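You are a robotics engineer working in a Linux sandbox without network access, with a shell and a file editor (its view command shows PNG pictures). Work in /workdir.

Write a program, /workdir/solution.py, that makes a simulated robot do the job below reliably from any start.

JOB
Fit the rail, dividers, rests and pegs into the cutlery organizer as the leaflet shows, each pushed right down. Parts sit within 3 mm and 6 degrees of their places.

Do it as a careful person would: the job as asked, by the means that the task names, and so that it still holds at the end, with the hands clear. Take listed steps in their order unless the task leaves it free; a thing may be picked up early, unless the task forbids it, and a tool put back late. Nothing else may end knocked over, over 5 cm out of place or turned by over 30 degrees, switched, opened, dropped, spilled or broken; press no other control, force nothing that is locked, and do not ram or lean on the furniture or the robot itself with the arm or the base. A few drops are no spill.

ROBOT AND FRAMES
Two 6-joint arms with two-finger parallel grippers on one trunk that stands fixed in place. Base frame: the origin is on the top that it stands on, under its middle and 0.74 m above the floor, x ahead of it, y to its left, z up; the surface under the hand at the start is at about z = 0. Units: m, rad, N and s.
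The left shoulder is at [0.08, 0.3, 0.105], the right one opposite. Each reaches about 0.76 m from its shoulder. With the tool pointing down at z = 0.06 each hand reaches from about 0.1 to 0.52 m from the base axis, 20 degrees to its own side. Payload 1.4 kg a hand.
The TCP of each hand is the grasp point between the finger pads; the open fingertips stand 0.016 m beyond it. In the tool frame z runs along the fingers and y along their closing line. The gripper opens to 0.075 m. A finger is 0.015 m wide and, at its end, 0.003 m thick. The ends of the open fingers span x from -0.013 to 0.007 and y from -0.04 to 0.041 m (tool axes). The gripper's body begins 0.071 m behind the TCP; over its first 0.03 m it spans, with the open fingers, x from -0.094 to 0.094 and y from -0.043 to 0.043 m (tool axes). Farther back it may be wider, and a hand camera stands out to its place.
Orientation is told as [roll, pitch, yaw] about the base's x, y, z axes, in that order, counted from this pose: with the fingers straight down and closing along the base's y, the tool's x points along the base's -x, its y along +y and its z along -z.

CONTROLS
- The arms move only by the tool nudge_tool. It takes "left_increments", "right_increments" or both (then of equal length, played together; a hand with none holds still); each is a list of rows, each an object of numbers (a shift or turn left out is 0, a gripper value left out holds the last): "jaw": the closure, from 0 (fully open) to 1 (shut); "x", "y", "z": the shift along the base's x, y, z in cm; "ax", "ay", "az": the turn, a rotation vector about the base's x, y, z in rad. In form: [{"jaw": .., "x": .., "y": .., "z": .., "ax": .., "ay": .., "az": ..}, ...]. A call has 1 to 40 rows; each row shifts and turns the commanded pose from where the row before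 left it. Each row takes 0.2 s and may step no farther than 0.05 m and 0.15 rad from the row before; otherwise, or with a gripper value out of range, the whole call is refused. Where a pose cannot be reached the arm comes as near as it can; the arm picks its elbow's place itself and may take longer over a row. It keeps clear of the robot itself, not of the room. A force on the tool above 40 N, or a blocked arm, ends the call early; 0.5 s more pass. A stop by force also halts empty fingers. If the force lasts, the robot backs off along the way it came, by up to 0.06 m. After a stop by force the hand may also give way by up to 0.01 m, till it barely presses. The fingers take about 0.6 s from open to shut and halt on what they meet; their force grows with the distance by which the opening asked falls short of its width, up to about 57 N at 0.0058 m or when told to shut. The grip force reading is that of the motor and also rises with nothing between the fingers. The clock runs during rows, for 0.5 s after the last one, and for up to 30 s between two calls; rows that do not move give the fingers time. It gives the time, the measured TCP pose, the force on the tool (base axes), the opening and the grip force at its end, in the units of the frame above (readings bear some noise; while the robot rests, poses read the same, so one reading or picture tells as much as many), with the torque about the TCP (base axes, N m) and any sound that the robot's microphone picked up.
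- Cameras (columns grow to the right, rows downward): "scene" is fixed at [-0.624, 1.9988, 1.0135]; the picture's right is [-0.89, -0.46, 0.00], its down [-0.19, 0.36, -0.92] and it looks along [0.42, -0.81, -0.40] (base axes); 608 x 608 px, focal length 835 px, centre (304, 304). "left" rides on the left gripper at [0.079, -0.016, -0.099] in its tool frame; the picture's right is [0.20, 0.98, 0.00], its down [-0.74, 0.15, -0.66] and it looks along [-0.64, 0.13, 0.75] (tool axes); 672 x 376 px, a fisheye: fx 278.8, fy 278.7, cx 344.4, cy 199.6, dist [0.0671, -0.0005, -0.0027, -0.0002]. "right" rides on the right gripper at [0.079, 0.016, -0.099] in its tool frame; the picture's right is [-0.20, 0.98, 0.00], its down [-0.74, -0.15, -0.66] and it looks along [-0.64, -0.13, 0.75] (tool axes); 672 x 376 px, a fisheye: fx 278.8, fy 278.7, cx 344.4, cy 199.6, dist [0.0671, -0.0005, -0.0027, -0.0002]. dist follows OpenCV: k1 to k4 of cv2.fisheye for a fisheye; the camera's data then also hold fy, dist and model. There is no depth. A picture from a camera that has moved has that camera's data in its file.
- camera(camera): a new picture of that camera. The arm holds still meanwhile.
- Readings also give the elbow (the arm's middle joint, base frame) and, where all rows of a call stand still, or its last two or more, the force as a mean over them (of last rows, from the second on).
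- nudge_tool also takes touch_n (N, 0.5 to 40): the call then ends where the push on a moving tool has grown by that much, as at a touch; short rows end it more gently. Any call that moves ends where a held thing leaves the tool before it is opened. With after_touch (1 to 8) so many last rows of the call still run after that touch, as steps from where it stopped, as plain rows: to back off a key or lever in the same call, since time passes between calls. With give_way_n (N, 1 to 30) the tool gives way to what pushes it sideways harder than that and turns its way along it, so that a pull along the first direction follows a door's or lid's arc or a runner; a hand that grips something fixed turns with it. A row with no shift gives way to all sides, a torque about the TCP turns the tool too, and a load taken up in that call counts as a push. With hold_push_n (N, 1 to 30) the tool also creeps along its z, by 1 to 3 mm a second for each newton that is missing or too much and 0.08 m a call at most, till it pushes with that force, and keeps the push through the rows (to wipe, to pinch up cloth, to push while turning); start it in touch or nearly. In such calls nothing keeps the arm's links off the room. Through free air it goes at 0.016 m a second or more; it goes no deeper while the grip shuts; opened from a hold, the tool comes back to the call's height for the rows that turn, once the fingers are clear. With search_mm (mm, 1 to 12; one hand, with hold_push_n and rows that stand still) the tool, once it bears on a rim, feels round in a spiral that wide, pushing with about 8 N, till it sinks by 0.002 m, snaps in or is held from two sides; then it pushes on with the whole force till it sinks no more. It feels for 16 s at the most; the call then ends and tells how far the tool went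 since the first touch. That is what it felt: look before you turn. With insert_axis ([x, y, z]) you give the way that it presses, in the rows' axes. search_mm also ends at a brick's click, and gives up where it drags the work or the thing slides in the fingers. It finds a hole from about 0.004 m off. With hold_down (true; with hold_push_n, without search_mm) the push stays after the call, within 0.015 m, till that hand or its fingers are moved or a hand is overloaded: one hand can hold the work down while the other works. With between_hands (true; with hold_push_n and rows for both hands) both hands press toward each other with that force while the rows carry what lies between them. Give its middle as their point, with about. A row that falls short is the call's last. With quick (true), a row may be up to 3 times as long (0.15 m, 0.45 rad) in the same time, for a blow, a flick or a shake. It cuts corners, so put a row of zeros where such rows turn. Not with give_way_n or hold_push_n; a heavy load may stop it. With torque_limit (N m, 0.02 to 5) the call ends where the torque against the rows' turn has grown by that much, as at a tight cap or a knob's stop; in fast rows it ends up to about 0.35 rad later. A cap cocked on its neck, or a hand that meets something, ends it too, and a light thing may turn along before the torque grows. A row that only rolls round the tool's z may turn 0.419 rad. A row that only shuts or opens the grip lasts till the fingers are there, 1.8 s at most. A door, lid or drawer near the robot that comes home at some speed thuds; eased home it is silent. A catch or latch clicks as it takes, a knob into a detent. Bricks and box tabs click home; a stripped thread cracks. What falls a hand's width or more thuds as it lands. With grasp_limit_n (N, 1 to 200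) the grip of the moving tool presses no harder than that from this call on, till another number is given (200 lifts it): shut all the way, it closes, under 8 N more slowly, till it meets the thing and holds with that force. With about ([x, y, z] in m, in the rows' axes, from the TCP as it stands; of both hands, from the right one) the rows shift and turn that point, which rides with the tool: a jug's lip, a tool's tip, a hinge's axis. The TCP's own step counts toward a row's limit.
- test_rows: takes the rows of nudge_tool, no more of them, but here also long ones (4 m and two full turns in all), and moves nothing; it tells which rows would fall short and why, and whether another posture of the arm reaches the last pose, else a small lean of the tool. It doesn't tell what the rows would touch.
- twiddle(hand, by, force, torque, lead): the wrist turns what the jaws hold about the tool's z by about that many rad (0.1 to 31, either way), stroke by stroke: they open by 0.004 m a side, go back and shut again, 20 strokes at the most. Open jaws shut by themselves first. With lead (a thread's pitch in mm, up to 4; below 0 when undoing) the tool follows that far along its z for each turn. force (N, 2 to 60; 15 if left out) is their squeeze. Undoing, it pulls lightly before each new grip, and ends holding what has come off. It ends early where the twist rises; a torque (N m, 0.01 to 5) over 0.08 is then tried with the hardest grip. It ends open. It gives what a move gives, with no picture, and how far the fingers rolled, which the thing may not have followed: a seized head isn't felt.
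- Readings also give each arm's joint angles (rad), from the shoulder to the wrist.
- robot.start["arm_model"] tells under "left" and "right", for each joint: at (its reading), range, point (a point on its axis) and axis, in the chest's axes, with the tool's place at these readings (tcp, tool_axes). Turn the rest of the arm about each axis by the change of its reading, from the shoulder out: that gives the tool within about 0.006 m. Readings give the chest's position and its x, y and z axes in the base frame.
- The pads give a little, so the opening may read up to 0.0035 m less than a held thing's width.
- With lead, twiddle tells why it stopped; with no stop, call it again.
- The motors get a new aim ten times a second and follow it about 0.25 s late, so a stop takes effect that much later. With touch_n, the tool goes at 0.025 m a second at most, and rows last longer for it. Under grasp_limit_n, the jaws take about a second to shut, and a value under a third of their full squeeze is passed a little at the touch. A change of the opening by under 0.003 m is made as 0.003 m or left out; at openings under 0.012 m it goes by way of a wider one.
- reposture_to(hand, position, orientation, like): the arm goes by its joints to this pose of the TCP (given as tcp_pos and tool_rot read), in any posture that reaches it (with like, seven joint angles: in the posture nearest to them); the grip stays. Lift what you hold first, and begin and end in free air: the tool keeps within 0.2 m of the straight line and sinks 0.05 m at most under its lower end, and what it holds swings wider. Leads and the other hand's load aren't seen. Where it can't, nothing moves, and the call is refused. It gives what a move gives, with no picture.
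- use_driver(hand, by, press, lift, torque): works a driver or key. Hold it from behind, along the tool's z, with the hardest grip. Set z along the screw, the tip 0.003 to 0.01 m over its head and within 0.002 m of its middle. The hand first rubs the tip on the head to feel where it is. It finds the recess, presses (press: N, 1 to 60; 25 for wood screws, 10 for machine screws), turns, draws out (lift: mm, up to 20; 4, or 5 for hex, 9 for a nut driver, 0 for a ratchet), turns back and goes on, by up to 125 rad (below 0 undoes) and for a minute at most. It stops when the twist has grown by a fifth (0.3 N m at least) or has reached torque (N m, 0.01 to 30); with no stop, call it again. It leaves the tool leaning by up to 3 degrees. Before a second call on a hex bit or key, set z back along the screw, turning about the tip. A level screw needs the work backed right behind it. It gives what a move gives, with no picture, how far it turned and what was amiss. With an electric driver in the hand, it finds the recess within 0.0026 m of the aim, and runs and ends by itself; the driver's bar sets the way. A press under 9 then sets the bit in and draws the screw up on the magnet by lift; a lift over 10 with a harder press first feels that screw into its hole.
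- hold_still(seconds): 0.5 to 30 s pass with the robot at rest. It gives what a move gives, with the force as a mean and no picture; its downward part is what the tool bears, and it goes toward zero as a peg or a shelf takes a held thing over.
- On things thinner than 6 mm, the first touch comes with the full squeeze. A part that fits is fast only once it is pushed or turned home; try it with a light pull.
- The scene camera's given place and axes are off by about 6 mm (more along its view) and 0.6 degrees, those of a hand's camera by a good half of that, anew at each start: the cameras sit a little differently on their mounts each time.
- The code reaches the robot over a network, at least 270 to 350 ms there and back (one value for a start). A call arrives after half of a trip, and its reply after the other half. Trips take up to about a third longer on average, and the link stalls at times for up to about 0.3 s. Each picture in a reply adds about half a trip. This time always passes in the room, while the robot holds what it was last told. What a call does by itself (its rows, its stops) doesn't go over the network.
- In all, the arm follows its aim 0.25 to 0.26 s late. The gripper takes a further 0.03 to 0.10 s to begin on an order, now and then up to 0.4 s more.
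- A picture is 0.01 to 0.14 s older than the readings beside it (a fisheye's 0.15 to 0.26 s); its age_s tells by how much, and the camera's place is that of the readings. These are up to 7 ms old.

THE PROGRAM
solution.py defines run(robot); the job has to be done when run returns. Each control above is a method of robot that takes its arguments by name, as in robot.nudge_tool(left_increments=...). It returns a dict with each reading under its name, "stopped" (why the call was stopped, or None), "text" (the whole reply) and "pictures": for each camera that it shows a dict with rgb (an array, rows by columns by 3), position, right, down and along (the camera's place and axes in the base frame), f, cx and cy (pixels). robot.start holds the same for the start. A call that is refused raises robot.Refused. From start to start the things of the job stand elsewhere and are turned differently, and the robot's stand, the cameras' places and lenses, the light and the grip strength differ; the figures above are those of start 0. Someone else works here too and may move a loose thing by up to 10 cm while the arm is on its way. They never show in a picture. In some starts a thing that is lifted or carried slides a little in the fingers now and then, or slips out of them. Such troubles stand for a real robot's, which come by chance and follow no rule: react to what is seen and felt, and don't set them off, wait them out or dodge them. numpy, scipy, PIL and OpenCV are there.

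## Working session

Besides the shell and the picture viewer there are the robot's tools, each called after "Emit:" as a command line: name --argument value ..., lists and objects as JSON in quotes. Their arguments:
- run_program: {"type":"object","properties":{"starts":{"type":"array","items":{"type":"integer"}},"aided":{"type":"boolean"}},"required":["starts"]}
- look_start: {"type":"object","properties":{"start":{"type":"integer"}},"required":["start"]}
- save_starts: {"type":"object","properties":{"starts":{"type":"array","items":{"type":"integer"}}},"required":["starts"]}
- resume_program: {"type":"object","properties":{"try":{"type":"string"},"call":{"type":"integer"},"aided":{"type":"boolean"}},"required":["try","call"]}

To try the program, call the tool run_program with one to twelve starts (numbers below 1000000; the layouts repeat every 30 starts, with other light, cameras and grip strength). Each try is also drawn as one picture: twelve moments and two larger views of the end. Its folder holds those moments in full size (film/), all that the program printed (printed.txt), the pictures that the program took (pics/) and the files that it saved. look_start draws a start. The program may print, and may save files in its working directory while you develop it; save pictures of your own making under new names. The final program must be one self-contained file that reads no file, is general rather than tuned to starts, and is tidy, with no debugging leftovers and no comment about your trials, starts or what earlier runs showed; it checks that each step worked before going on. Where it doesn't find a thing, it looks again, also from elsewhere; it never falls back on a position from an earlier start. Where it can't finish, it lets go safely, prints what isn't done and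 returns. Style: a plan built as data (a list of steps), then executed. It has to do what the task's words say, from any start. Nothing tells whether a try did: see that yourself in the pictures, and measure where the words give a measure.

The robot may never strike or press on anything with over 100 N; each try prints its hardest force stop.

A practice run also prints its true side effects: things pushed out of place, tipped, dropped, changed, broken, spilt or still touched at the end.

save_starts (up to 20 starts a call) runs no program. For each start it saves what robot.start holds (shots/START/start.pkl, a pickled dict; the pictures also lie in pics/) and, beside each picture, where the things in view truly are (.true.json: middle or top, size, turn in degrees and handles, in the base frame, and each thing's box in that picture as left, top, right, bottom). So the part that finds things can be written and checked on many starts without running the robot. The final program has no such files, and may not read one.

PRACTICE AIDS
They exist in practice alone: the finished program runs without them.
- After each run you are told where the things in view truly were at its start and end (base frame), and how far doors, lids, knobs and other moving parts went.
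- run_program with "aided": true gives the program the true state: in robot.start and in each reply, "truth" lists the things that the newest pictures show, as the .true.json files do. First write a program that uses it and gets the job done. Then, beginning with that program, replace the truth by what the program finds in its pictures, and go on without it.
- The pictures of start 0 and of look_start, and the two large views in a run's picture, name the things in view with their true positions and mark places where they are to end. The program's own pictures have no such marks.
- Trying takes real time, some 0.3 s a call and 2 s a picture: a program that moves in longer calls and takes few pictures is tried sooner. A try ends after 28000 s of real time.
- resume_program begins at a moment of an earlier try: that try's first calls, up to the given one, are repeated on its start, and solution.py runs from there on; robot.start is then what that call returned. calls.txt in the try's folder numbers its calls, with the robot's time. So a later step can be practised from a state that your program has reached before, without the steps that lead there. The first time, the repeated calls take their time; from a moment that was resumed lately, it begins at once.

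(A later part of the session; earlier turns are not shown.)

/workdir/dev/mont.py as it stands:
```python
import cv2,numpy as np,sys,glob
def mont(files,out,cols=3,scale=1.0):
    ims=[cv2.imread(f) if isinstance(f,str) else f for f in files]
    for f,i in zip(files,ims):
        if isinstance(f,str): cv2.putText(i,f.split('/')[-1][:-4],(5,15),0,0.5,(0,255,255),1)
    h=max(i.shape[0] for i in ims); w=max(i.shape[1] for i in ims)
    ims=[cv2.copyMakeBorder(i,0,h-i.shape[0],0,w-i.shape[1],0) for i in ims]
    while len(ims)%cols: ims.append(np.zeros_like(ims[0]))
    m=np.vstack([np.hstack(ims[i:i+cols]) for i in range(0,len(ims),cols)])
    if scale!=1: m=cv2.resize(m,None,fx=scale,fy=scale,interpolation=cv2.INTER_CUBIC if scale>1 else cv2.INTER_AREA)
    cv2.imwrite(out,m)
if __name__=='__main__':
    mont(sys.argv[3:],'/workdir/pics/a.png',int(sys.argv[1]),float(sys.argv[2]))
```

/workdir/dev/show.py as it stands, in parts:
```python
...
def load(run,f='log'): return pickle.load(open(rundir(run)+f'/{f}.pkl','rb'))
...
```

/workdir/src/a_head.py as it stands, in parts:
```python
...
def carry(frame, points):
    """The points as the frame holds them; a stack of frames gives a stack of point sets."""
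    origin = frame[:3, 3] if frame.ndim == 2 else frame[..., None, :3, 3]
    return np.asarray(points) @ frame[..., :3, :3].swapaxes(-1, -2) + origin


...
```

```bash
cd /workdir; cat src/h_plan.py src/i_job.py; cat dev/trace.py
```

```text
# ---------------------------------------------------------------- grips and places

PLAY = 7 * MM
CLEAR = 40 * MM
LEG_COST = 6.0

Grip = collections.namedtuple("Grip", "tool width cost")
Leg = collections.namedtuple("Leg", "cost part hand grip places to_go")


def tool_at(x, z, yaw, tilt):
    """A tool pose in a part's frame: the TCP at x, z (mm), the wrist tilted toward the camera's side."""
    return flat(x * MM, 0, yaw, z * MM) @ turn(y=-tilt) @ DOWN


def tilt_cost(tilt):
    return ((tilt - 0.2) / 0.4) ** 2


def plate_grips(length, notches, best):
    """Grips on a plate's faces; `best` is how far toward the camera the favourite lies from the middle."""
    reach = length / 2 - 22
    return [Grip(tool_at(x, 35, yaw, tilt), 6 * MM, ((x * math.cos(yaw) + best) / 70) ** 2 + tilt_cost(tilt))
            for x in np.linspace(-reach, reach, 1 + 2 * max(2, round(reach / 14)))
            if all(abs(x - notch) > 16 for notch in notches)
            for yaw in (0, math.pi) for tilt in (-0.3, -0.1, 0.05, 0.2, 0.35, 0.5, 0.62)]


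def end_grip(z, tilt):
    """A grip on a rest's two ends, from above or from its side; one halfway between stands a lying rest up."""
    return Grip(shift(0, -10 * MM * np.clip(tilt / 0.7, -1, 1)) @ tool_at(0, z, math.pi / 2, tilt), 45.6 * MM, 2)


TILTS = np.arange(-27, 28) * 0.075
GRIPS = {
    RAIL: plate_grips(368, SLOTS, 0),
    LONG_DIVIDER: plate_grips(248, (), 30),
    SHORT_DIVIDER: plate_grips(73, (), 0),
    PEG: [Grip(tool_at(0, 52, 0, tilt), 17.8 * MM, min(tilt_cost(tilt), 4)) for tilt in TILTS],
    REST: [Grip(tool_at(x, 22, 0, tilt), 17.8 * MM, tilt_cost(tilt) + (x / 12) ** 2)
           for x in (-12, -6, 0, 6, 12) for tilt in np.arange(-4, 8) * 0.1]
    + [end_grip(z, tilt) for z in (12, 18, 24) for tilt in TILTS],
}


class Place:
    """A pose for a part, in a fixture or on the table.

    `gates` are the heights above it at which the part must pass a narrow spot on its way down,
    `rise` the height at which it is free, and `toll` what speaks against stopping here.
    """

    def __init__(self, fixture, local, gates=(), toll=0.0):
        self.fixture, self.local, self.gates, self.toll = fixture, local, gates, toll
        self.rise = CLEAR if fixture is None or fixture.shape is not TRAY else (RIM - FLOOR + 6) * MM + PIN * MM * (len(gates) == 1)

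    @property
    def frame(self):
        return self.local if self.fixture is None else self.fixture.frame @ self.local


class Planner:
    """Chooses the hand and the grip for a part, and stopovers where no single grip will do."""

    def __init__(self, bench):
        self.bench, self.room = bench, bench.room
        self.failures = collections.Counter()

    def efforts(self, hand, part, places, grips):
        """How hard each grip is at each place and each of the part's turns; infinite where it can't be done."""
        tools = np.array([place.frame for place in places])[:, None, None] @ part.shape.turns @ np.array([[grip.tool] for grip in grips])
        widths, rises = np.array([grip.width for grip in grips]), np.array([place.rise for place in places])
        result = np.full(tools.shape[:3], np.inf)
        index = np.argwhere((tools[..., 2, 2] < -0.4) & (abs(tools[..., 2, 1]) < 0.2))
        for chunk in np.array_split(index, 1 + len(index) // 300):
            low = tools[tuple(chunk.T)]
            joints = hand.solve(np.array([low, low + np.multiply.outer(rises[chunk[:, 0]], shift(z=1) - shift())]))
            slack = hand.slack(joints).min(0)
            good = slack > 0.025
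            if good.any():
                gap = self.room.gap(hand, joints[0, good], widths[chunk[good, 1]] + 2 * PLAY, skip=[part])
                cost = (0.1 / slack[good]) ** 2 + (3 * MM / np.maximum(gap, 1e-6)) ** 2 + (low[good, 2, 1] / 0.1) ** 2
                result[tuple(chunk[good].T)] = np.where(gap > 0.8 * MM, cost, np.inf)
        return result

    def table(self, part, places, wanted):
        """Efforts at the best turn, by place, hand and grip; grips that aren't wanted are left infinite."""
        grips = GRIPS[part.shape]
        result = np.full((len(places), *wanted.shape), np.inf)
        for k, hand in enumerate(self.room.hands):
            if wanted[k].any() and places:
                result[:, k, wanted[k]] = self.efforts(hand, part, places, list(itertools.compress(grips, wanted[k]))).min(2)
        return result + [grip.cost / 2 for grip in grips]

    def stopovers(self, part):
        """Free holes for a part with a pin; free spots on the table for one that can stay as it lies or stands."""
        places, shape = [], part.shape
        if shape.tone == "walnut":
            yaws = np.arange(0, 180, 22.5 if shape is REST else 180) * DEG
            places += [Place(self.bench.board, flat(x, y, yaw, z), [PIN * MM]) for x, y, _, z in BOARD.holes for yaw in yaws]
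        if shape.tone == "wood" or part.frame[2, 2] < 0.5:
            attitude = min(ATTITUDES[shape], key=lambda attitude: norm(attitude[2, :3] - part.frame[2, :3]))
            spots = itertools.product((0.11, 0.16, 0.23, 0.3, 0.37), np.arange(-0.56, 0.57, 0.07), np.arange(0, 360, 45) * DEG)
            places += [Place(None, flat(x, self.bench.middle + y, yaw) @ attitude) for x, y, yaw in spots]
        free = []
        for place in places:
            balls = np.hstack([carry(place.frame, shape.balls[:, :3]), shape.balls[:, 3:]])
            gap = self.room.ball_gaps(balls, self.room.solids([part, place.fixture])).min()
            if gap > (8 if place.fixture else 18) * MM and (abs(balls[:, 1] - self.bench.middle) < TABLE_REACH).all():
                place.toll = 2 * norm(place.frame[:2, 3] - part.frame[:2, 3]) + (place.fixture is None)
                free.append(place)
        return free

    def first_leg(self, part, seat, stages):
        """The first leg of the cheapest way to the seat with up to so many legs; its cost is infinite if there is none."""
        grips, here = GRIPS[part.shape], Place(part.parent, part.own, seat.gates)
        wanted = np.ones((len(self.room.hands), len(grips)), bool)
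        ends = self.table(part, [seat, here], wanted)
        ends[1] += [[3 * self.failures[part, hand, k] for k in range(len(grips))] for hand in self.room.hands]
        others = self.stopovers(part) if stages > 1 else []
        places, efforts = [seat, here] + others, ends
        if others:
            efforts = np.concatenate([ends, self.table(part, others, wanted if stages > 2 else np.isfinite(ends).any(0))])
        tolls = np.array([place.toll for place in places])
        to_go = np.where(np.arange(len(places)) == 0, 0, np.inf)
        for _ in range(stages):
            costs = efforts + (efforts + to_go[:, None, None]).min(0) + LEG_COST
            to_go = np.minimum(to_go, costs.min((1, 2)) + tolls)
        side, number = np.unravel_index(costs[1].argmin(), costs[1].shape)
        hand, grip = self.room.hands[side], grips[number]
        self.failures[part, hand, number] += 0
        best_turn = part.shape.turns[self.efforts(hand, part, [here], [grip]).argmin()]
        return Leg(to_go[1], part, hand, grip._replace(tool=best_turn @ grip.tool, cost=number), places, to_go)

    def plan(self, parts, seat):
        """The first leg for whichever of these parts is easiest to bring to the seat."""
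        for stages in (1, 2, 3):
            best = min((self.first_leg(part, seat, stages) for part in parts), key=lambda leg: leg.cost)
            if best.cost < (stages + 1) * LEG_COST + 3 * stages - 1:
                break
        if not np.isfinite(best.cost):
            raise Trouble(f"no grip brings a {parts[0].name} to its place")
        return best

    def destination(self, leg):
        """Where to take the part as it now lies in the hand."""
        grip = leg.grip._replace(tool=inverse(leg.part.own))
        costs = self.efforts(leg.hand, leg.part, leg.places, [grip])[:, 0] + leg.to_go[:, None]
        number, best_turn = np.unravel_index(costs.argmin(), costs.shape)
        if not np.isfinite(costs.min()):
            raise Trouble(f"the {leg.part.name} can't be set down as it is held")
        place = leg.places[number]
        return Place(place.fixture, place.local @ leg.part.shape.turns[best_turn], place.gates)


# ---------------------------------------------------------------- the job

Step = collections.namedtuple("Step", "name shape x y yaw gates")
PLATE_GATES, PIN_GATES = (44 * MM, 22 * MM), (PIN * MM,)

# The leaflet's steps: what goes where in the organizer (mm, degrees).
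PLAN = ([Step("cross rail", RAIL, 0, RAIL_Y, 0, PLATE_GATES[:1] + (0,))]
        + [Step(f"long divider {k}", LONG_DIVIDER, x, 0, 90, PLATE_GATES) for k, x in enumerate(SLOTS[:3], 1)]
        + [Step(f"short divider {k}", SHORT_DIVIDER, x, RAIL_Y + 25.5, 90, PLATE_GATES) for k, x in enumerate(SLOTS[3:], 1)]
        + [Step(f"rest {k}", REST, x, y, 0, PIN_GATES) for k, (x, y) in enumerate(REST_HOLES, 1)]
        + [Step(f"peg {k}", PEG, *GRID[hole], 0, PIN_GATES)
           for k, hole in enumerate(((0, 1), (0, 2), (1, 0), (1, 3), (2, 0), (2, 3)), 1)])


def misfit(part, frame):
    """The offsets of the part's two lowest ends from where they'd be at this pose, along the base's axes."""
    reach = part.shape.high[0] * (len(part.shape.turns) < 3)
    ends = [(-reach, 0, 0), (reach, 0, 0)]
    return carry(part.frame, ends) - carry(frame, ends)


class Job:
    """Carries out the plan, part by part."""

    def __init__(self, robot):
        self.bench = Bench(robot)
        self.room, self.planner = self.bench.room, Planner(self.bench)
        self.fitted = {}

    # Small moves near the work.

    def line(self, hand, poses, pace, **options):
        """Move the tool through these true poses, making up for how far the arm lags behind its aim."""
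        path = hand.solve(np.array(poses))
        if hand.slack(path).min() < 0:
            raise Trouble(f"the {hand.name} arm is at the end of its reach")
        hand.play(list(path + 0.85 * (hand.aim - hand.joints)), pace=pace, pause=2, **options)

    def glide(self, hand, goal, pace=0.4):
        """Move straight to a pose, sideways first if that is the short way."""
        start = hand.tool.frame
        heights = np.linspace(start[2, 3], goal[2, 3], 2 + int(abs(goal[2, 3] - start[2, 3]) / 0.016))[1:]
        self.line(hand, [shift(z=z - goal[2, 3]) @ goal for z in heights], pace)

    def rise(self, hand, height, pace=0.4):
        """Move the aim straight up, as far as the arm can of this height."""
        path = hand.solve(np.array([shift(z=z) for z in np.linspace(0, height, 5)[1:]]) @ hand.true_pose(hand.aim))
        hand.play(list(itertools.takewhile(lambda joints: hand.slack(joints) > 0, path)), pace=pace, pause=1)

    def arrive(self, hand, goal, height, jaw=None):
        """Travel to this height above a tool pose, or a little higher if the arm can."""
        options = hand.solve(np.array([shift(z=height + extra * MM) for extra in (12, 8, 4, 0)]) @ goal)
        self.room.travel(hand, options[np.argmax((hand.slack(options) > 0.04) | (np.arange(4) == 3))], jaw)

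    # Picking up.

    def pick(self, leg):
        part, hand, grip, bench = leg.part, leg.hand, leg.grip, self.bench
        fixture, here = part.parent, leg.places[1]
        self.arrive(hand, part.frame @ grip.tool, CLEAR, grip.width + 2 * PLAY)
        for _ in range(3):
            view = bench.picture(hand)
            if fixture and not bench.see(view, fixture, NUDGED):
                raise Lost(fixture)
            if not bench.see(view, part, spread((0, 0, 4), (4, 4, 0), level(part.frame)), least=0.3 if fixture else 0.45):
                raise Lost(part)
            goal = part.frame @ grip.tool
            if norm((goal - hand.tool.frame)[:2, 3]) < 6 * MM:
                break
            self.glide(hand, shift(z=CLEAR) @ goal)
        self.glide(hand, goal)
        if norm((goal - hand.tool.frame)[:3, 3]) > 1.5 * MM:
            self.glide(hand, goal)
        hand.play(jaw=0)
        if not -4 * MM < hand.opening - grip.width < 2 * MM:
            hand.play(jaw=grip.width + 2 * PLAY)
            self.rise(hand, CLEAR)
            raise Lost(part)
        view = bench.picture(hand)
        if fixture:
            bench.see(view, fixture)
        offset = twist(inverse(hand.tool.frame) @ part.frame @ grip.tool) * (0, 1, 0, 1, 0, 1)
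        doubt = spread((0.3, 0.5, 0.25), (0.7, 0.25, 0.7), grip.tool) * (1 if fixture else 4)
        part.put(hand.tool, untwist(offset) @ inverse(grip.tool), doubt)
        hand.load = part
        self.see_load(view)
        self.rise(hand, here.rise)
        self.check_load(hand)

    def check_load(self, hand):
        if hand.opening < 2 * MM:
            part, hand.load = hand.load, None
            part.put(None, part.frame, SNUG)
            raise Lost(part)

    def see_load(self, view):
        """Measure how the part lies in the fingers, between which it may have slid or swivelled."""
        part = view.hand.load
        pads = inverse(part.own)
        return self.bench.see(view, part, spread((0, 2, 0), (1.5, 0, 1.5), pads), spread((0, 8, 0), (5, 0, 5), pads), least=0.35)

    # Setting down.

    def watch(self, hand, place):
        """Take a picture of the part over its place, and give its offsets from there."""
        view = self.bench.picture(hand)
        if place.fixture and not self.bench.see(view, place.fixture, NUDGED):
            raise Lost(place.fixture)
        self.see_load(view)
        return misfit(hand.load, place.frame)

    def tool_over(self, hand, place, height):
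        return shift(z=height) @ place.frame @ inverse(hand.load.own)

    def aim(self, hand, place, height):
        """Bring the part to this height above its place, and line it up by sight."""
        for _ in range(5):
            offsets = self.watch(hand, place)
            aside = np.linalg.norm(offsets[:, :2], axis=1).max()
            if aside < 0.8 * MM and abs(offsets[:, 2] - height).max() < 2.5 * MM:
                break
            low = offsets[:, 2].min()
            self.glide(hand, self.tool_over(hand, place, max(height, low) if aside > 6 * MM else height), 0.3)

    def thread(self, hand, place, gate, shake):
        """Lower the part past a narrow spot, shaking it a little so that it finds its way in."""
        beats = np.arange(round(12 + 10 * shake))
        swell = shake * MM * np.minimum(1, np.minimum(beats + 1, beats[::-1]) / 4)
        heights = gate + np.linspace(2, -3.5, len(beats)) * MM
        length = max(hand.load.shape.high[0], 0.1)
        poses = [shift(z=height) @ place.frame @ flat(size * math.sin(0.83 * k), size * math.sin(1.27 * k), 0.5 * size * math.sin(0.47 * k) / length)
                 for k, size, height in zip(beats, swell, heights)]
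        poses += [shift(z=gate - 7 * MM) @ place.frame]
        self.line(hand, np.array([shift(z=gate + 3 * MM) @ place.frame] + poses) @ inverse(hand.load.own), 0.3)

    def insert(self, hand, place):
        """Thread the part through the place's gates and push it home; tells whether it got there."""
        part, gates = hand.load, [gate for gate in place.gates if gate]
        for attempt in range(4):
            self.aim(hand, place, gates[0] + 4 * MM if gates else 6 * MM)
            for gate in gates:
                self.thread(hand, place, gate, 1.0 + 0.8 * attempt)
                offsets = self.watch(hand, place) if part.shape.tone == "wood" else misfit(part, place.frame)
                if offsets[:, 2].max() > gate - 3.5 * MM:
                    break
            else:
                self.glide(hand, self.tool_over(hand, place, -5 * MM if gates else -1.5 * MM), 0.2)
                if self.watch(hand, place)[:, 2].max() < 2.5 * MM:
                    return True
            self.rise(hand, (gates or [0])[0] + 6 * MM - misfit(part, place.frame)[:, 2].min(), 0.25)
            self.check_load(hand)
        return False

    def release(self, hand, place, width):
        part = hand.load
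        if hand.true_pose(hand.aim)[2, 3] < hand.tool.frame[2, 3] - 2 * MM:
            self.rise(hand, hand.tool.frame[2, 3] - hand.true_pose(hand.aim)[2, 3] - 1 * MM)
        hand.play(jaw=width + 2 * PLAY)
        hand.load = None
        if place.fixture:
            part.put(place.fixture, place.local, spread(0.4, (0.7, 0.5, 0.3)))
        else:
            part.put(None, place.local, spread((0.2, 0.2, 1.5), (2, 2, 0.2), level(place.local)))
        self.rise(hand, CLEAR)

    def put(self, leg):
        hand, part = leg.hand, leg.part
        place = self.planner.destination(leg)
        self.arrive(hand, self.tool_over(hand, place, 0), place.rise)
        self.check_load(hand)
        if not self.insert(hand, place):
            raise Trouble(f"the {part.name} won't go in")
        self.release(hand, place, leg.grip.width)
        view = self.bench.picture(hand)
        if place.fixture:
            self.bench.see(view, place.fixture, NUDGED)
        self.bench.see(view, part, spread((1, 2, 0.5), (1, 1, 4)), least=0.3)
        return place

    def fit(self, step):
        seat = Place(self.bench.tray, flat(step.x * MM, step.y * MM, step.yaw * DEG, FLOOR * MM), step.gates)
        parts = [thing for thing in self.bench.things if thing.shape is step.shape and thing not in self.fitted.values()]
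        for _ in range(5):
            leg = self.planner.plan(parts, seat)
            parts = [leg.part]
            try:
                self.pick(leg)
                if self.put(leg).fixture is self.bench.tray:
                    self.fitted[step.name] = leg.part
                    return
            except Lost as lost:
                if lost.thing.shape is not REST:
                    raise
                self.bench.find_part(lost.thing, lost.thing.frame[:3, 3])
        raise Trouble("too many tries")

    def do(self, plan):
        self.bench.survey()
        for step in plan:
            self.fit(step)
        for hand in self.bench.hands:
            self.room.travel(hand, hand.home)


def run(robot):
    Job(robot).do(PLAN)


# ---- development trace (not part of the final program)
import pickle, time, traceback
np.set_printoptions(precision=1,suppress=True,linewidth=200)
LOG=[]; MOVES=[]; STATE=dict(bench=None,calls=0,t=0,truth=None)
def say(*a): print('[%d t%.0f p%d]'%(STATE['calls'],STATE['t'],len(LOG)-1),*a,flush=True)
class Spy:
    def __init__(s,r): s.r=r; s.start=r.start; s.Refused=r.Refused; STATE['truth']=r.start.get('truth')
    def __getattr__(s,n):
        f=getattr(s.r,n)
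        def g(**k):
            STATE['calls']+=1; o=f(**k); STATE['t']=o.get('time',STATE['t']); STATE['truth']=o.get('truth',STATE['truth'])
            if o.get('stopped') or 'sound' in o.get('text',''): say('STOP/SOUND',o.get('stopped'),[l for l in o['text'].split('\n') if not l.startswith(('left_','right_','chest','time'))][:4])
            return o
        return g
def snap(b,h): return dict(mount=h.camera.own,cam=h.camera.frame,things=[(t.name,t.frame) for t in b.things])
_picture=Bench.picture
def picture(s,h,reply=None):
    v=_picture(s,h,reply); STATE['bench']=s
    LOG.append(dict(hand=h.name,jpg=cv2.imencode('.png',v.rgb.astype(np.uint8))[1],data=dict(f=v.focal[0],fy=v.focal[1],cx=v.centre[0],cy=v.centre[1],dist=v.dist,position=v.given[:3,3],right=v.given[:3,0],down=v.given[:3,1],along=v.given[:3,2]),opening=h.opening,joints=h.joints,truth=STATE['truth'],fits=[],call=STATE['calls'],load=s.things.index(h.load) if h.load else None,**snap(s,h)))
    v.entry=LOG[-1]; return v
Bench.picture=picture
_fit=Bench.fit
def fit(s,v,t,upset=0):
    f=_fit(s,v,t,upset); f.view=v; f.guess=s.belief.relation(v.hand.camera,t)[0]
    v.entry['fits'].append(dict(thing=s.things.index(t),guess=f.guess,frame=f.frame,doubt=f.news[1],support=f.support,count=f.count,cost=f.cost,wide=np.ndim(upset)>0,parents=[s.things.index(u.parent) if u.parent in s.things else None for u in s.things],**snap(s,v.hand))); return f
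Bench.fit=fit
_accept=Bench.accept
def accept(s,t,f,least):
    ok=_accept(s,t,f,least); d=twist(inverse(f.guess)@f.frame)
    say('   fit %s %.2f n%d c%.0f'%(t.name,f.support,f.count,f.cost),np.r_[d[3:]*1000,np.degrees(d[:3])],'WIDE' if np.ndim(f.upset) else '','' if ok else 'REJECT')
    f.view.entry.update(snap(s,f.view.hand)); return ok
Bench.accept=accept
_play=Hand.play
def play(s,path=(),**k):
    before=s.joints
    try: _play(s,path,**k)
    finally: MOVES.append(dict(hand=s.name,before=before,path=np.array(path),aim=s.aim,joints=s.joints,force=s.force,opening=s.opening,call=STATE['calls'],load=s.load.name if s.load else None))
Hand.play=play
def traced(cls,name,fmt=lambda *a,**k:''):
    f=getattr(cls,name)
    def g(s,*a,**k):
        say(name,fmt(*a,**k))
        try: return f(s,*a,**k)
        except Trouble as e: say('TROUBLE in',name,e); raise
    setattr(cls,name,g)
traced(Bench,'find_fixture',lambda t,h:'%s %s'%(t.name,h[:2,3]*1000)); traced(Bench,'find_part',lambda t,n:'%s %s'%(t.name,n*1000)); traced(Bench,'examine',lambda t,n:n*1000)
_fp=Bench.footprint
def fp(s,v,t):
    r=_fp(s,v,t); say('   footprint %s %.2f'%(t.name,r[0]),r[1][:2,3]*1000,'%.0f'%(yaw_of(r[1])/DEG)); return r
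Bench.footprint=fp
def off(h,place): return (misfit(h.load,place.frame)@place.frame[:3,:3]*1000).ravel()
traced(Job,'fit',lambda st:'=========== '+st.name)
traced(Job,'pick',lambda l:'%s %s cost %.1f at %s tool %s tilt %.2f'%(l.part.name,l.hand.name,l.cost,l.part.frame[:3,3]*1000,l.grip.tool[:3,3]*1000,math.acos(-l.grip.tool[2,2])))
traced(Job,'insert',lambda h,p:'%s %s'%(p.fixture.name if p.fixture else None,p.frame[:3,3]*1000))
def after(cls,name,fmt):
    f=getattr(cls,name)
    def g(s,*a,**k):
        r=f(s,*a,**k); say(name,fmt(s,r,*a,**k)); return r
    setattr(cls,name,g)
after(Job,'watch',lambda s,r,h,p:'%s F%s w%.1f'%(off(h,p),h.force,h.opening*1000))
after(Job,'thread',lambda s,r,h,p,g,k:'gate %.0f shake %.1f read %s F%s'%(g*1000,k,off(h,p),h.force))
after(Job,'put',lambda s,r,l:'final %s'%(misfit(l.part,r.frame)@r.frame[:3,:3]*1000).ravel())
def dump():
    pickle.dump(LOG,open('log.pkl','wb')); pickle.dump(MOVES,open('moves.pkl','wb'))
    for t in STATE['bench'].things: print('END',t.name,(carry(t.frame,(t.shape.low+t.shape.high)/2)*1000),'yaw %.1f tilt %.1f'%(yaw_of(t.frame)/DEG,math.acos(min(1,t.frame[2,2]))/DEG))
    print('cpu %.0f'%time.process_time(),'pictures',len(LOG),'calls',STATE['calls'],'t',STATE['t'])
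_run=run
def run(robot):
    try: _run(Spy(robot))
    except Exception: traceback.print_exc(); print(traceback.format_exc())
    finally: dump()
```

View /workdir/start0/pics/000_scene.png

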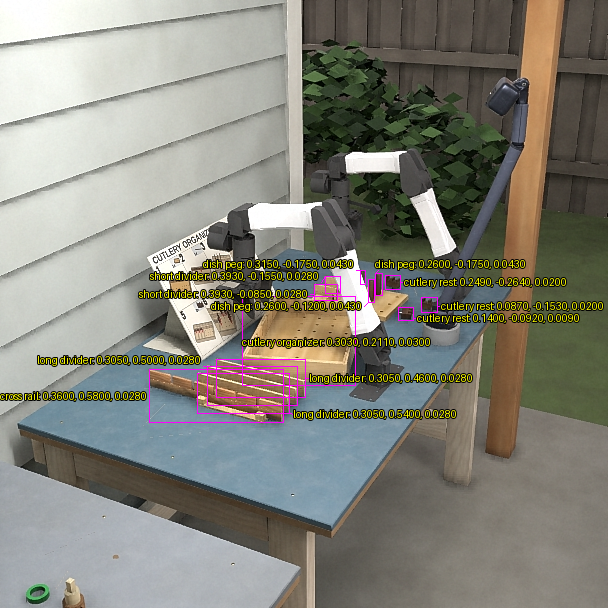

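```bash
cd /workdir; ls runs runs/011_start9 | head -50; cat dev/show.py; cat dev/mk.sh; grep -n "======" runs/011_start9/printed.txt; sed -n '/cross rail/,/long divider 2/p' runs/011_start9/printed.txt | cut -c1-170
```

```text
runs:
003_start2
004_start0
005_start26
005_start9
006_start26
007_start26
008_start26
009_start12
010_start1
010_start12
011_start9

runs/011_start9:
calls.txt
film
film.png
log.pkl
moves.pkl
pics
printed.txt
solution.py
from lib import *
SH={'organizer':TRAY,'rack':RACK,'board':BOARD,'rail':RAIL,'long divider':LONG_DIVIDER,'short divider':SHORT_DIVIDER,'peg':PEG,'rest':REST}
def rundir(run): return '/workdir/runs/%s_start%s'%tuple(run.split('_'))
def load(run,f='log'): return pickle.load(open(rundir(run)+f'/{f}.pkl','rb'))
def pic(e):
    d=dict(e['data'],rgb=cv2.imdecode(e['jpg'],1)); p=Picture(d); p.cover_gripper(e['mount'],e['opening']); return p
class N: pass
def view(e,cam=None):
    h=N(); h.camera=N(); h.camera.own=e['mount']; h.camera.frame=e['cam'] if cam is None else cam; h.opening=e['opening']
    return View(h,dict(e['data'],rgb=cv2.imdecode(e['jpg'],1)))
def draw(L,i,k=1.3,crop=None,lines=True):
    e=L[i]; p=pic(e); C=inverse(e['cam'])
    al=[(SH[n],C@f) for n,f in e['things'] if f[2,3]>-0.5]
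    return overlay(p,[(s,f,(0,255,0) if j<3 else(0,0,255),C[:3,2],al[:j]+al[j+1:]) for j,(s,f) in enumerate(al)] if lines else [],k=k,crop=crop,label=str(i))
if __name__=='__main__':
    L=load(sys.argv[1]); print(len(L))
    k=float(sys.argv[2]); crop=eval(os.environ.get('CROP','None'))
    mont([draw(L,int(i.rstrip('r')),k,crop,not i.endswith('r')) for i in sys.argv[3:]],'/workdir/pics/a.png',int(os.environ.get('COLS',2)))
#!/bin/bash
# usage: dev/mk.sh [experiment.py]
cd /workdir; cat src/*.py $1 > solution.py; python3 -m py_compile solution.py && wc -l solution.py
32:[27 t96 p12] fit =========== cross rail
61:[51 t144 p21] fit =========== long divider 1
94:[75 t189 p31] fit =========== long divider 2
121:[94 t226 p39] fit =========== long divider 3
148:[114 t266 p47] fit =========== short divider 1
191:[143 t327 p60] fit =========== short divider 2
[27 t96 p12] fit =========== cross rail
[27 t96 p12] pick rail left cost 6.7 at [359.  683.9   6. ] tool [-27.   0.  35.] tilt 0.35
[30 t106 p13]    fit rack 0.72 n900 c3 [-1.5 -0.7  2.7  0.   0.2 -0.5]  
[30 t106 p13]    fit rail 0.70 n240 c1 [0.2 0.  0.2 0.  0.1 0. ]  
[34 t111 p14]    fit rack 0.70 n899 c2 [-0.7  0.9 -0.3  0.   0.   0. ]  
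[34 t111 p14]    fit rail 0.64 n124 c1 [-0.2  0.3  0.2  0.1 -0.1  0.1]  
[36 t122 p14] insert organizer [343.3 288.6  15.2]
[37 t122 p15]    fit organizer 0.90 n900 c3 [-1.8 -2.6 -0.6 -0.5  0.3  0. ]  
[37 t122 p15]    fit rail 0.67 n234 c28 [ -1.5   0.1 -24.5   0.3   1.4  -0.1] WIDE 
[37 t122 p15] watch [-1.9  2.8 42.5 -2.1 -0.4 31.1] F[-3.   0.3 -1.7] w4.8
[39 t124 p16]    fit organizer 0.89 n900 c3 [-0.8  0.1  0.1  0.   0.   0. ]  
[39 t124 p16]    fit rail 0.67 n230 c1 [-0.   0.1 -0.4 -0.   0.2 -0. ] WIDE 
[39 t124 p16] watch [ 0.9  0.2 47.8  0.9  1.2 47.7] F[-2.5 -1.9 -1.4] w4.8
[41 t126 p17]    fit organizer 0.87 n900 c11 [-0.1  0.5  0.2  0.1  0.   0. ]  
[41 t126 p17]    fit rail 0.68 n240 c1 [-0.4  0.  -0.7 -0.   0.6 -0. ] WIDE 
[41 t126 p17] watch [ 0.1 -0.2 49.1  0.   1.  45.4] F[-1.4 -0.2 -1.3] w4.8
[43 t128 p18]    fit organizer 0.88 n900 c3 [-0.   0.3  0.2  0.  -0.   0. ]  
[43 t128 p18]    fit rail 0.60 n154 c2 [ 0.4  0.1  0.3 -0.  -0.4  0. ]  
[43 t128 p18] watch [-0.3  0.4 48.  -0.3 -0.5 48.1] F[-0.4 -0.2 -1.6] w4.8
[44 t135 p18] thread gate 44 shake 1.0 read [ 1.3 -0.3 36.3  1.3 -2.4 37.4] F[1.1 0.2 1. ]
[45 t135 p19]    fit organizer 0.89 n900 c9 [ 0.8 -0.8 -0.1 -0.1 -0.1 -0.1]  
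[45 t135 p19]    fit rail 0.62 n163 c1 [ 0.2 -0.   0.2 -0.  -0.2 -0. ]  
[45 t135 p19] watch [ 0.8  0.2 36.2  0.8 -1.4 38.2] F[1.1 0.2 1. ] w4.8
[47 t138 p20]    fit organizer 0.91 n900 c5 [-0.9  1.4 -0.2  0.1  0.1  0.1]  
[47 t138 p20]    fit rail 0.65 n154 c1 [-0.1  0.  -0.1 -0.  -0.   0. ]  
[47 t138 p20] watch [ 0.4 -0.1 -2.6  0.4 -0.1 -0.2] F[3.5 1.2 7.8] w4.8
[51 t144 p21]    fit organizer 0.86 n900 c3 [ 0.4 -0.8  0.6  0.1  0.  -0.1]  
[51 t144 p21]    fit rail 0.76 n253 c1 [ 0.3 -0.2  0.1  0.   0.1 -0. ]  
[51 t144 p21] put final [ 0.3 -0.   0.4  0.3 -0.3 -0.3]
[51 t144 p21] fit =========== long divider 1
[51 t144 p21] pick long divider left cost 6.2 at [306.2 565.9   5.9] tool [-29.1   0.   35. ] tilt 0.20
[53 t149 p22]    fit rack 0.71 n900 c3 [-2.   0.3 -0.5 -0.2  0.1  0.3]  
[53 t149 p22]    fit long divider 0.68 n223 c0 [ 0.   0.  -0.1 -0.  -0.   0. ]  
[57 t155 p23]    fit rack 0.73 n900 c2 [ 0.6 -0.8 -0.   0.   0.1 -0. ]  
[57 t155 p23]    fit long divider 0.81 n81 c4 [ 0.2 -0.  -1.1 -0.1 -0.3 -0.1]  
[59 t161 p23] insert organizer [291.3 415.9  15.2]
[60 t161 p24]    fit organizer 0.84 n900 c1 [-1.5 -0.  -0.6 -0.   0.2  0. ]  
[60 t161 p24]    fit long divider 0.79 n81 c1 [ 0.   0.1 -0.  -0.  -0.1  0. ]  
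[60 t161 p24] watch [ 1.1 -3.3 61.2  1.1 -3.  60.6] F[1.2 1.6 0.8] w5.1
[62 t163 p25]    fit organizer 0.84 n900 c9 [-1.2 -0.1 -0.1  0.   0.1  0.2]  
[62 t163 p25]    fit long divider 0.79 n82 c1 [-0.   0.1 -0.2 -0.   0.   0. ]  
[62 t163 p25] watch [-0.5 -2.2 48.6 -0.5 -1.3 48.1] F[2.1 0.1 0.6] w5.1
[64 t165 p26]    fit organizer 0.84 n900 c5 [-0.  -0.5 -0.1 -0.1 -0.   0. ]  
[64 t165 p26]    fit long divider 0.85 n82 c2 [-0.   0.2 -0.3 -0.   0.1  0. ]  
[64 t165 p26] watch [-1.  -0.1 48.3 -1.  -0.3 47.6] F[-0.2 -1.2 -0.3] w5.1
[66 t167 p27]    fit organizer 0.84 n900 c1 [ 1.1  0.1  0.1 -0.  -0.1 -0.1] WIDE 
[66 t167 p27]    fit long divider 0.82 n82 c1 [-0.   0.1 -0.2 -0.   0.  -0. ]  
[66 t167 p27] watch [-0.   0.6 47.9 -0.   0.3 47.8] F[ 0.2 -0.1 -1.3] w5.1
[67 t174 p27] thread gate 44 shake 1.0 read [ 0.7  0.1 37.   0.7  1.  38. ] F[-0.2  0.2  0.5]
[68 t174 p28]    fit organizer 0.84 n900 c1 [-0.1  0.3  0.3  0.  -0.   0. ]  
[68 t174 p28]    fit long divider 0.81 n82 c1 [-0.   0.1 -0.2 -0.   0.  -0. ]  
[68 t174 p28] watch [ 0.5  0.  36.8  0.5  0.9 37.5] F[-0.2  0.2  0.5] w5.1
[69 t181 p28] thread gate 22 shake 1.0 read [-0.2  0.  13.9 -0.2 -0.2 13. ] F[0.8 1.  0.8]
[70 t181 p29]    fit organizer 0.86 n900 c1 [ 0.2 -0.4 -0.2 -0.  -0.1  0. ]  
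[70 t181 p29]    fit long divider 0.89 n82 c1 [-0.  -0.  -0.1 -0.   0.  -0. ]  
[70 t181 p29] watch [ 0.1  0.2 14.   0.1 -0.1 13.2] F[0.8 1.  0.8] w5.1
[72 t184 p30]    fit organizer 0.85 n900 c4 [ 0.2 -0.8 -0.5 -0.1 -0.1 -0.1]  
[72 t184 p30]    fit long divider 0.78 n82 c0 [-0.  -0.  -0.1 -0.   0.  -0. ]  
[72 t184 p30] watch [-0.2  0.6 -2.4 -0.2  1.  -1.9] F[-0.1 -0.3 11.3] w5.1
[75 t189 p31]    fit organizer 0.84 n900 c2 [-0.8  0.7  0.1  0.   0.1  0.1]  
[75 t189 p31]    fit long divider 0.80 n193 c3 [-0.   0.7 -5.3 -0.6 -1.1 -0.1] WIDE 
[75 t189 p31] put final [ 0.   0.9 -7.7 -0.   0.5 -2.9]
[75 t189 p31] fit =========== long divider 2
```

```bash
cd /workdir; sed -n '/short divider 1/,$p' runs/011_start9/printed.txt | grep -v "fit organizer" | cut -c1-170 | head -70; cat dev/lib.py
```

```text
[114 t266 p47] fit =========== short divider 1
[114 t266 p47] pick short divider left cost 6.9 at [388.1   6.4   5.9] tool [ 0.  0. 35.] tilt 0.20
[116 t270 p48]    fit board 0.55 n900 c6 [ 7.8  8.6  4.2 -0.6 -0.   0.7]  
[116 t270 p48]    fit short divider 0.66 n189 c5 [ 0.3 -0.2  0.1 -0.3  0.1  0.1]  
[118 t273 p49]    fit board 0.58 n900 c2 [ 0.1 -0.1  0.3 -0.1 -0.1  0. ]  
[118 t273 p49]    fit short divider 0.65 n210 c1 [ 0.1 -0.  -0.1 -0.1  0.1  0. ]  
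[121 t277 p50]    fit board 0.52 n899 c2 [ 0.5  0.7 -0.   0.1 -0.1  0. ]  
[121 t277 p50]    fit short divider 0.67 n106 c8 [ 1.   0.3 -0.8  0.6 -0.3  0.3]  
[123 t283 p50] insert organizer [360.6 223.5  15. ]
[124 t283 p51]    fit short divider 0.66 n107 c4 [-0.2  0.   0.2 -0.1  0.  -0. ]  
[124 t283 p51] watch [ 0.3 -2.3 57.7  0.3 -2.1 58.5] F[ 3.3 -0.1  0.9] w5.1
[126 t285 p52]    fit short divider 0.67 n106 c1 [-0.1  0.   0.1 -0.1 -0.  -0. ]  
[126 t285 p52] watch [-0.3  0.2 48.3 -0.3 -0.2 48.9] F[-1.5 -0.7 -0.1] w5.1
[127 t292 p52] thread gate 44 shake 1.0 read [ 0.3  0.2 35.   0.3  0.2 34.7] F[ 1.4 -1.4  1.2]
[128 t292 p53]    fit short divider 0.81 n109 c2 [ 0.3 -0.   1.2 -0.  -1.6 -0.1] WIDE 
[128 t292 p53] watch [ 1.1 -0.2 34.9  1.  -0.3 36.8] F[ 1.4 -1.4  1.2] w5.1
[129 t299 p53] thread gate 22 shake 1.0 read [-0.4 -0.5 18.8 -0.4 -0.8 18.9] F[ 1.9 -0.8 16.5]
[130 t299 p54]    fit short divider 0.87 n94 c0 [-0.1 -0.  -0.1  0.   0.1  0. ]  
[130 t299 p54] watch [ 0.5 -0.7 19.5  0.5 -1.1 19.5] F[ 1.9 -0.8 16.5] w5.1
[132 t301 p55]    fit short divider 0.80 n109 c0 [-0.  -0.   0.2  0.  -0.1  0. ]  
[132 t301 p55] watch [ 1.5 -0.2 42.3  1.5 -0.4 42.2] F[ 0.9 -0.5 -1.6] w5.1
[134 t303 p56]    fit short divider 0.76 n107 c0 [-0.  -0.   0.1  0.  -0.  -0. ]  
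[134 t303 p56] watch [-0.5  0.4 48.6 -0.5  0.2 49. ] F[ 1.9 -0.7  0.3] w5.1
[135 t312 p56] thread gate 44 shake 1.8 read [ 0.9 -0.1 36.   0.9  0.1 35.7] F[-0.1  0.2  1.5]
[136 t312 p57]    fit short divider 0.83 n108 c0 [-0.  -0.   0.1  0.  -0.  -0. ]  
[136 t312 p57] watch [ 1.1 -0.4 36.   1.1 -0.3 35.9] F[-0.1  0.2  1.5] w5.1
[137 t320 p57] thread gate 22 shake 1.8 read [ 0.4 -0.6 14.9  0.4 -0.9 15. ] F[ 1.2 -0.3  0.9]
[138 t320 p58]    fit short divider 0.85 n85 c0 [-0. -0. -0.  0.  0. -0.]  
[138 t320 p58] watch [ 1.9 -0.8 14.8  1.9 -1.2 14.9] F[ 1.2 -0.3  0.9] w5.1
[140 t323 p59]    fit short divider 0.86 n73 c0 [-0.  -0.   0.1  0.   0.   0. ]  
[140 t323 p59] watch [ 3.2 -1.3 -0.6  3.2 -1.3 -0.1] F[ 1.1 -0.8 15. ] w5.1
[143 t327 p60]    fit short divider 0.78 n146 c9 [ 2.2 -1.2 -6.6 -1.   1.7  0.2] WIDE 
[143 t327 p60] put final [ 2.2 -1.3 -5.6  2.2 -1.  -7.8]
[143 t327 p60] fit =========== short divider 2
[143 t327 p60] pick short divider left cost 7.3 at [389.5 -59.9   6.1] tool [ 0.  0. 35.] tilt 0.35
[145 t331 p61]    fit board 0.56 n900 c2 [ 0.8 -0.6  0.3 -0.3 -0.   0.2]  
[145 t331 p61]    fit short divider 0.70 n216 c1 [ 0.  -0.1 -0.  -0.2  0.   0. ]  
[149 t337 p62]    fit board 0.53 n803 c5 [ 0.6  0.2 -0.5 -0.1 -0.5  0. ]  
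[149 t337 p62]    fit short divider 0.56 n71 c6 [ 0.6  0.4 -0.6  0.7  0.   0.1]  
[151 t343 p62] insert organizer [355.1 162.9  14.8]
[152 t343 p63]    fit short divider 0.67 n101 c6 [ 0.7 -0.2 -0.  -0.2 -0.5 -0.2]  
[152 t343 p63] watch [ 2.9  0.9 53.3  2.9  0.9 54.9] F[ 1.3 -1.1  1.4] w5.1
[154 t345 p64]    fit short divider 0.73 n101 c1 [ 0.9 -0.1  2.1  0.  -2.3 -0.1] WIDE 
[154 t345 p64] watch [ 1.  -0.2 49.   0.9 -0.5 52.1] F[-2.2  0.4 -1.2] w5.1
[156 t348 p65]    fit short divider 0.75 n100 c1 [-0.1 -0.1  0.1 -0.  -0.  -0.1]  
[156 t348 p65] watch [ 2.   0.2 46.7  2.   0.  47.4] F[-2.2  1.9 -1.7] w5.1
[158 t350 p66]    fit short divider 0.73 n100 c0 [ 0.  -0.1  0.  -0.  -0.  -0.1]  
[158 t350 p66] watch [ 0.7 -0.2 47.2  0.7 -0.4 47.4] F[-2.5  0.6 -1.2] w5.1
[160 t352 p67]    fit short divider 0.74 n100 c0 [ 0. -0. -0. -0.  0. -0.]  
[160 t352 p67] watch [ 0.2  0.1 46.8  0.2 -0.2 46.9] F[ 1.  -0.1  0.5] w5.1
[161 t359 p67] thread gate 44 shake 1.0 read [-0.1 -0.4 36.  -0.1 -0.1 35.6] F[-0.6  0.3  1.3]
[162 t359 p68]    fit short divider 0.77 n102 c0 [ 0.1 -0.  -0.  -0.  -0.  -0. ]  
[162 t359 p68] watch [ 0.1 -0.7 35.7  0.1 -0.4 35.4] F[-0.6  0.3  1.3] w5.1
[163 t366 p68] thread gate 22 shake 1.0 read [-1.2 -0.  17.9 -1.2 -0.2 17.4] F[ 0.2 -0.5 14.8]
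[164 t366 p69]    fit short divider 0.81 n84 c0 [ 0. -0. -0. -0.  0. -0.]  
[164 t366 p69] watch [ 1.1 -0.7 18.   1.1 -0.5 17.7] F[ 0.2 -0.5 14.8] w5.1
[165 t368 p69] STOP/SOUND stopped in row 5 (left hand): the force on the tool passed its limit at 51 N (the readings are from after the stop); the commanded pose is now t
[165 t368 p69] TROUBLE in insert the left arm was stopped: stopped in row 5 (left hand): the force on the tool passed its limit at 51 N (the readings are from after the s
[165 t368 p69] TROUBLE in fit the left arm was stopped: stopped in row 5 (left hand): the force on the tool passed its limit at 51 N (the readings are from after the stop
Traceback (most recent call last):
  File "solution.py", line 1621, in run
    try: _run(Spy(robot))
         ~~~~^^^^^^^^^^^^
  File "solution.py", line 1550, in run
    Job(robot).do(PLAN)
    ~~~~~~~~~~~~~^^^^^^
  File "solution.py", line 1544, in do
    self.fit(step)
    ~~~~~~~~^^^^^^
  File "solution.py", line 1595, in g
import sys,glob,pickle,json,time,os
import numpy as np,cv2
np.set_printoptions(precision=3,suppress=True,linewidth=170)
for _f in sorted(glob.glob('/workdir/src/*.py')): exec(compile(open(_f).read(),_f,'exec'))
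sys.path.insert(0,'/workdir/dev')
from mont import mont
def loadpic(f):
    j=json.load(open(f[:-4]+'.json')); j['rgb']=cv2.imread(f)[...,::-1]; return Picture(j)
def overlay(pic,items,k=1.5,gamma=0.75,crop=None,label=None):
    im=(255*(pic.rgb[...,::-1]/255.)**gamma).astype(np.uint8); im=np.ascontiguousarray(im)
    cs,_=cv2.findContours(pic.blind,cv2.RETR_LIST,cv2.CHAIN_APPROX_NONE); cv2.drawContours(im,cs,-1,(160,80,0),1)
    im=cv2.resize(im,None,fx=k,fy=k,interpolation=cv2.INTER_CUBIC)
    for it in items:
        shape,frame,col=it[:3]; up=it[3] if len(it)>3 else frame[:3,2]; scr=it[4] if len(it)>4 else ()
        c=Contour(pic,shape if isinstance(shape,list) else [(shape,np.eye(4))],frame,up,scr,700)
        for (u,v),sg in zip((pic.project(carry(frame,c.places))+0.5)*k-0.5,c.signed):
            cv2.circle(im,(int(round(u)),int(round(v))),1 if k>=2 else 0,col,-1)
            if k<2: im[int(round(v)):int(round(v))+2,int(round(u))]=col
    if crop: x0,y0,x1,y1=[int(v*k) for v in crop]; im=im[y0:y1,x0:x1].copy()
    if label: cv2.putText(im,label,(5,15),0,0.5,(0,255,255),1)
    return im
def ortho(pic,frame,org,ex,ey,xr,yr,res=0.4,grid=10,gamma=0.75):
    """rectify on a plane of the object frame (mm)"""
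    xs=np.arange(xr[0],xr[1],res); ys=np.arange(yr[1],yr[0],-res)
    X,Y=np.meshgrid(xs,ys); P=(np.array(org)+X[...,None]*np.array(ex)+Y[...,None]*np.array(ey))*MM
    m=pic.project(carry(frame,P)).astype(np.float32)
    im=cv2.remap(np.ascontiguousarray((255*(pic.rgb[...,::-1]/255.)**gamma).astype(np.uint8)),m[...,0],m[...,1],cv2.INTER_CUBIC)
    for x in np.arange(np.ceil(xr[0]/grid),xr[1]/grid)*grid:
        u=int(round((x-xr[0])/res))
        if round(x/grid)%2==0: cv2.putText(im,'%d'%round(x),(u-12,12),0,0.35,(0,255,255))
        for y in np.arange(np.ceil(yr[0]/grid),yr[1]/grid)*grid:
            cv2.circle(im,(u,int(round((yr[1]-y)/res))),1,(0,0,255),-1)
    for y in np.arange(np.ceil(yr[0]/grid),yr[1]/grid)*grid:
        if round(y/grid)%2==0: cv2.putText(im,'%d'%round(y),(0,int(round((yr[1]-y)/res))+4),0,0.35,(0,255,255))
    return im

I4=np.eye(4)
def tune(build,v0,views,sig=3.0,reaches=(5,4,3,2.5,2,1.5,1.5),names=None,start=None):
    """build(v)->model; views: list of [pic, frame, doubt, up, screens]; refines v and the frames"""
    from scipy.spatial import cKDTree
    v=np.array(v0,float); n=len(v); G=[w[1].copy() for w in views]
    for w,f in zip(views,start or []): w[1]=f
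    for reach in reaches:
        M=build(v); Ms=[build(v+1e-3*np.eye(n)[k]) for k in range(n)]
        A=np.diag(np.ones(n)/np.array(sig)**2); b=-A@(v-v0); keep=[]; sup=[]
        for w,g in zip(views,G):
            pic,fr,D,up,scr=w[:5]
            c=Contour(pic,M,fr,up,scr,900)
            if len(c.places)<12: keep.append(None); continue
            px,nr,mo=c.at(fr); off,cl=pic.find_edges(px,nr,c.signed,c.layer,reach)
            Jp=np.einsum('ni,nij->nj',nr,mo); Jv=np.zeros((len(px),n))
            for k,m in enumerate(Ms):
                pl=np.vstack([carry(l,sh.outline(inverse(fr@l)[:3,3],inverse(fr@l)[:3,:3]@up)[0]) for sh,l in m])
                d,i=cKDTree(pl).query(c.places); Jv[:,k]=np.where(d<1e-5,((pic.project(carry(fr,pl[i]))-px)*nr).sum(1)/1e-3,0)
            W=cl/(1+(off/(0.45*reach))**2)**2/(0.25*reach)**2*0.3; Pi=np.linalg.inv(D)
            App=Jp.T@(Jp*W[:,None])+Pi; Apv=Jp.T@(Jv*W[:,None]); bp=Jp.T@(W*off)-Pi@twist(fr@inverse(g))
            K=np.linalg.solve(App,Apv); A+=Jv.T@(Jv*W[:,None])-Apv.T@K; b+=Jv.T@(W*off)-K.T@bp; keep.append((np.linalg.solve(App,bp),K))
            sup.append(np.mean(np.minimum(2*cl,1)*np.exp(-0.5*(off/0.6)**2)))
        dv=np.linalg.solve(A,b); v+=dv
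        for w,k in zip(views,keep):
            if k is not None: w[1]=untwist(k[0]-k[1]@dv)@w[1]
    sd=np.sqrt(np.diag(np.linalg.inv(A)))
    print('support',np.round(np.percentile(sup,[0,10,50,100]),2)); print(' '.join('%s=%.2f(%.2f)'%(names[i] if names else i,v[i],sd[i]) for i in range(n)))
    return v
```

```bash
cd /workdir/dev; cat > q.py <<'E'
from show import *
L=load('011_9')
for i in (13,14,15,16,20,21):
    e=L[i]; T=[t for t in e['truth'] if 'rail' in str(t)]
    print(i,e['opening'],T[:1]); 
    n,f=e['things'][3]; print('   est',carry(f,(0,0,0.022))*1000)
E
python3 q.py; COLS=2 python3 show.py 011_9 0.9 14r 15 20 31
```

```text
13 0.0197 [{'name': 'cross rail', 'centre': [0.36, 0.68, 0.028], 'size': [0.368, 0.006, 0.044], 'yaw': 0.0, 'tilt': 0, 'foot_top_z': [0.006, 0.05]}]
   est [361.598 684.683  28.137]
14 0.0054 [{'name': 'cross rail', 'centre': [0.36, 0.679, 0.028], 'size': [0.368, 0.006, 0.044], 'yaw': 0.0, 'tilt': 0, 'foot_top_z': [0.006, 0.05]}]
   est [360.707 685.303  28.32 ]
15 0.0048 [{'name': 'cross rail', 'centre': [0.341, 0.287, 0.074], 'size': [0.368, 0.006, 0.044], 'yaw': -95.0, 'tilt': 3, 'foot_top_z': [0.044, 0.105]}]
   est [344.184 290.884  73.941]
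16 0.0048 [{'name': 'cross rail', 'centre': [0.341, 0.285, 0.085], 'size': [0.368, 0.006, 0.044], 'yaw': -94.0, 'tilt': 1, 'foot_top_z': [0.061, 0.11]}]
   est [343.775 288.965  84.936]
20 0.0048 [{'name': 'cross rail', 'centre': [0.34, 0.286, 0.037], 'size': [0.368, 0.006, 0.044], 'yaw': -94.0, 'tilt': 0, 'foot_top_z': [0.015, 0.059]}]
   est [343.039 290.061  35.793]
21 0.0197 [{'name': 'cross rail', 'centre': [0.34, 0.286, 0.037], 'size': [0.368, 0.006, 0.044], 'yaw': -94.0, 'tilt': 0, 'foot_top_z': [0.015, 0.059]}]
   est [342.816 289.494  37.255]
70
```

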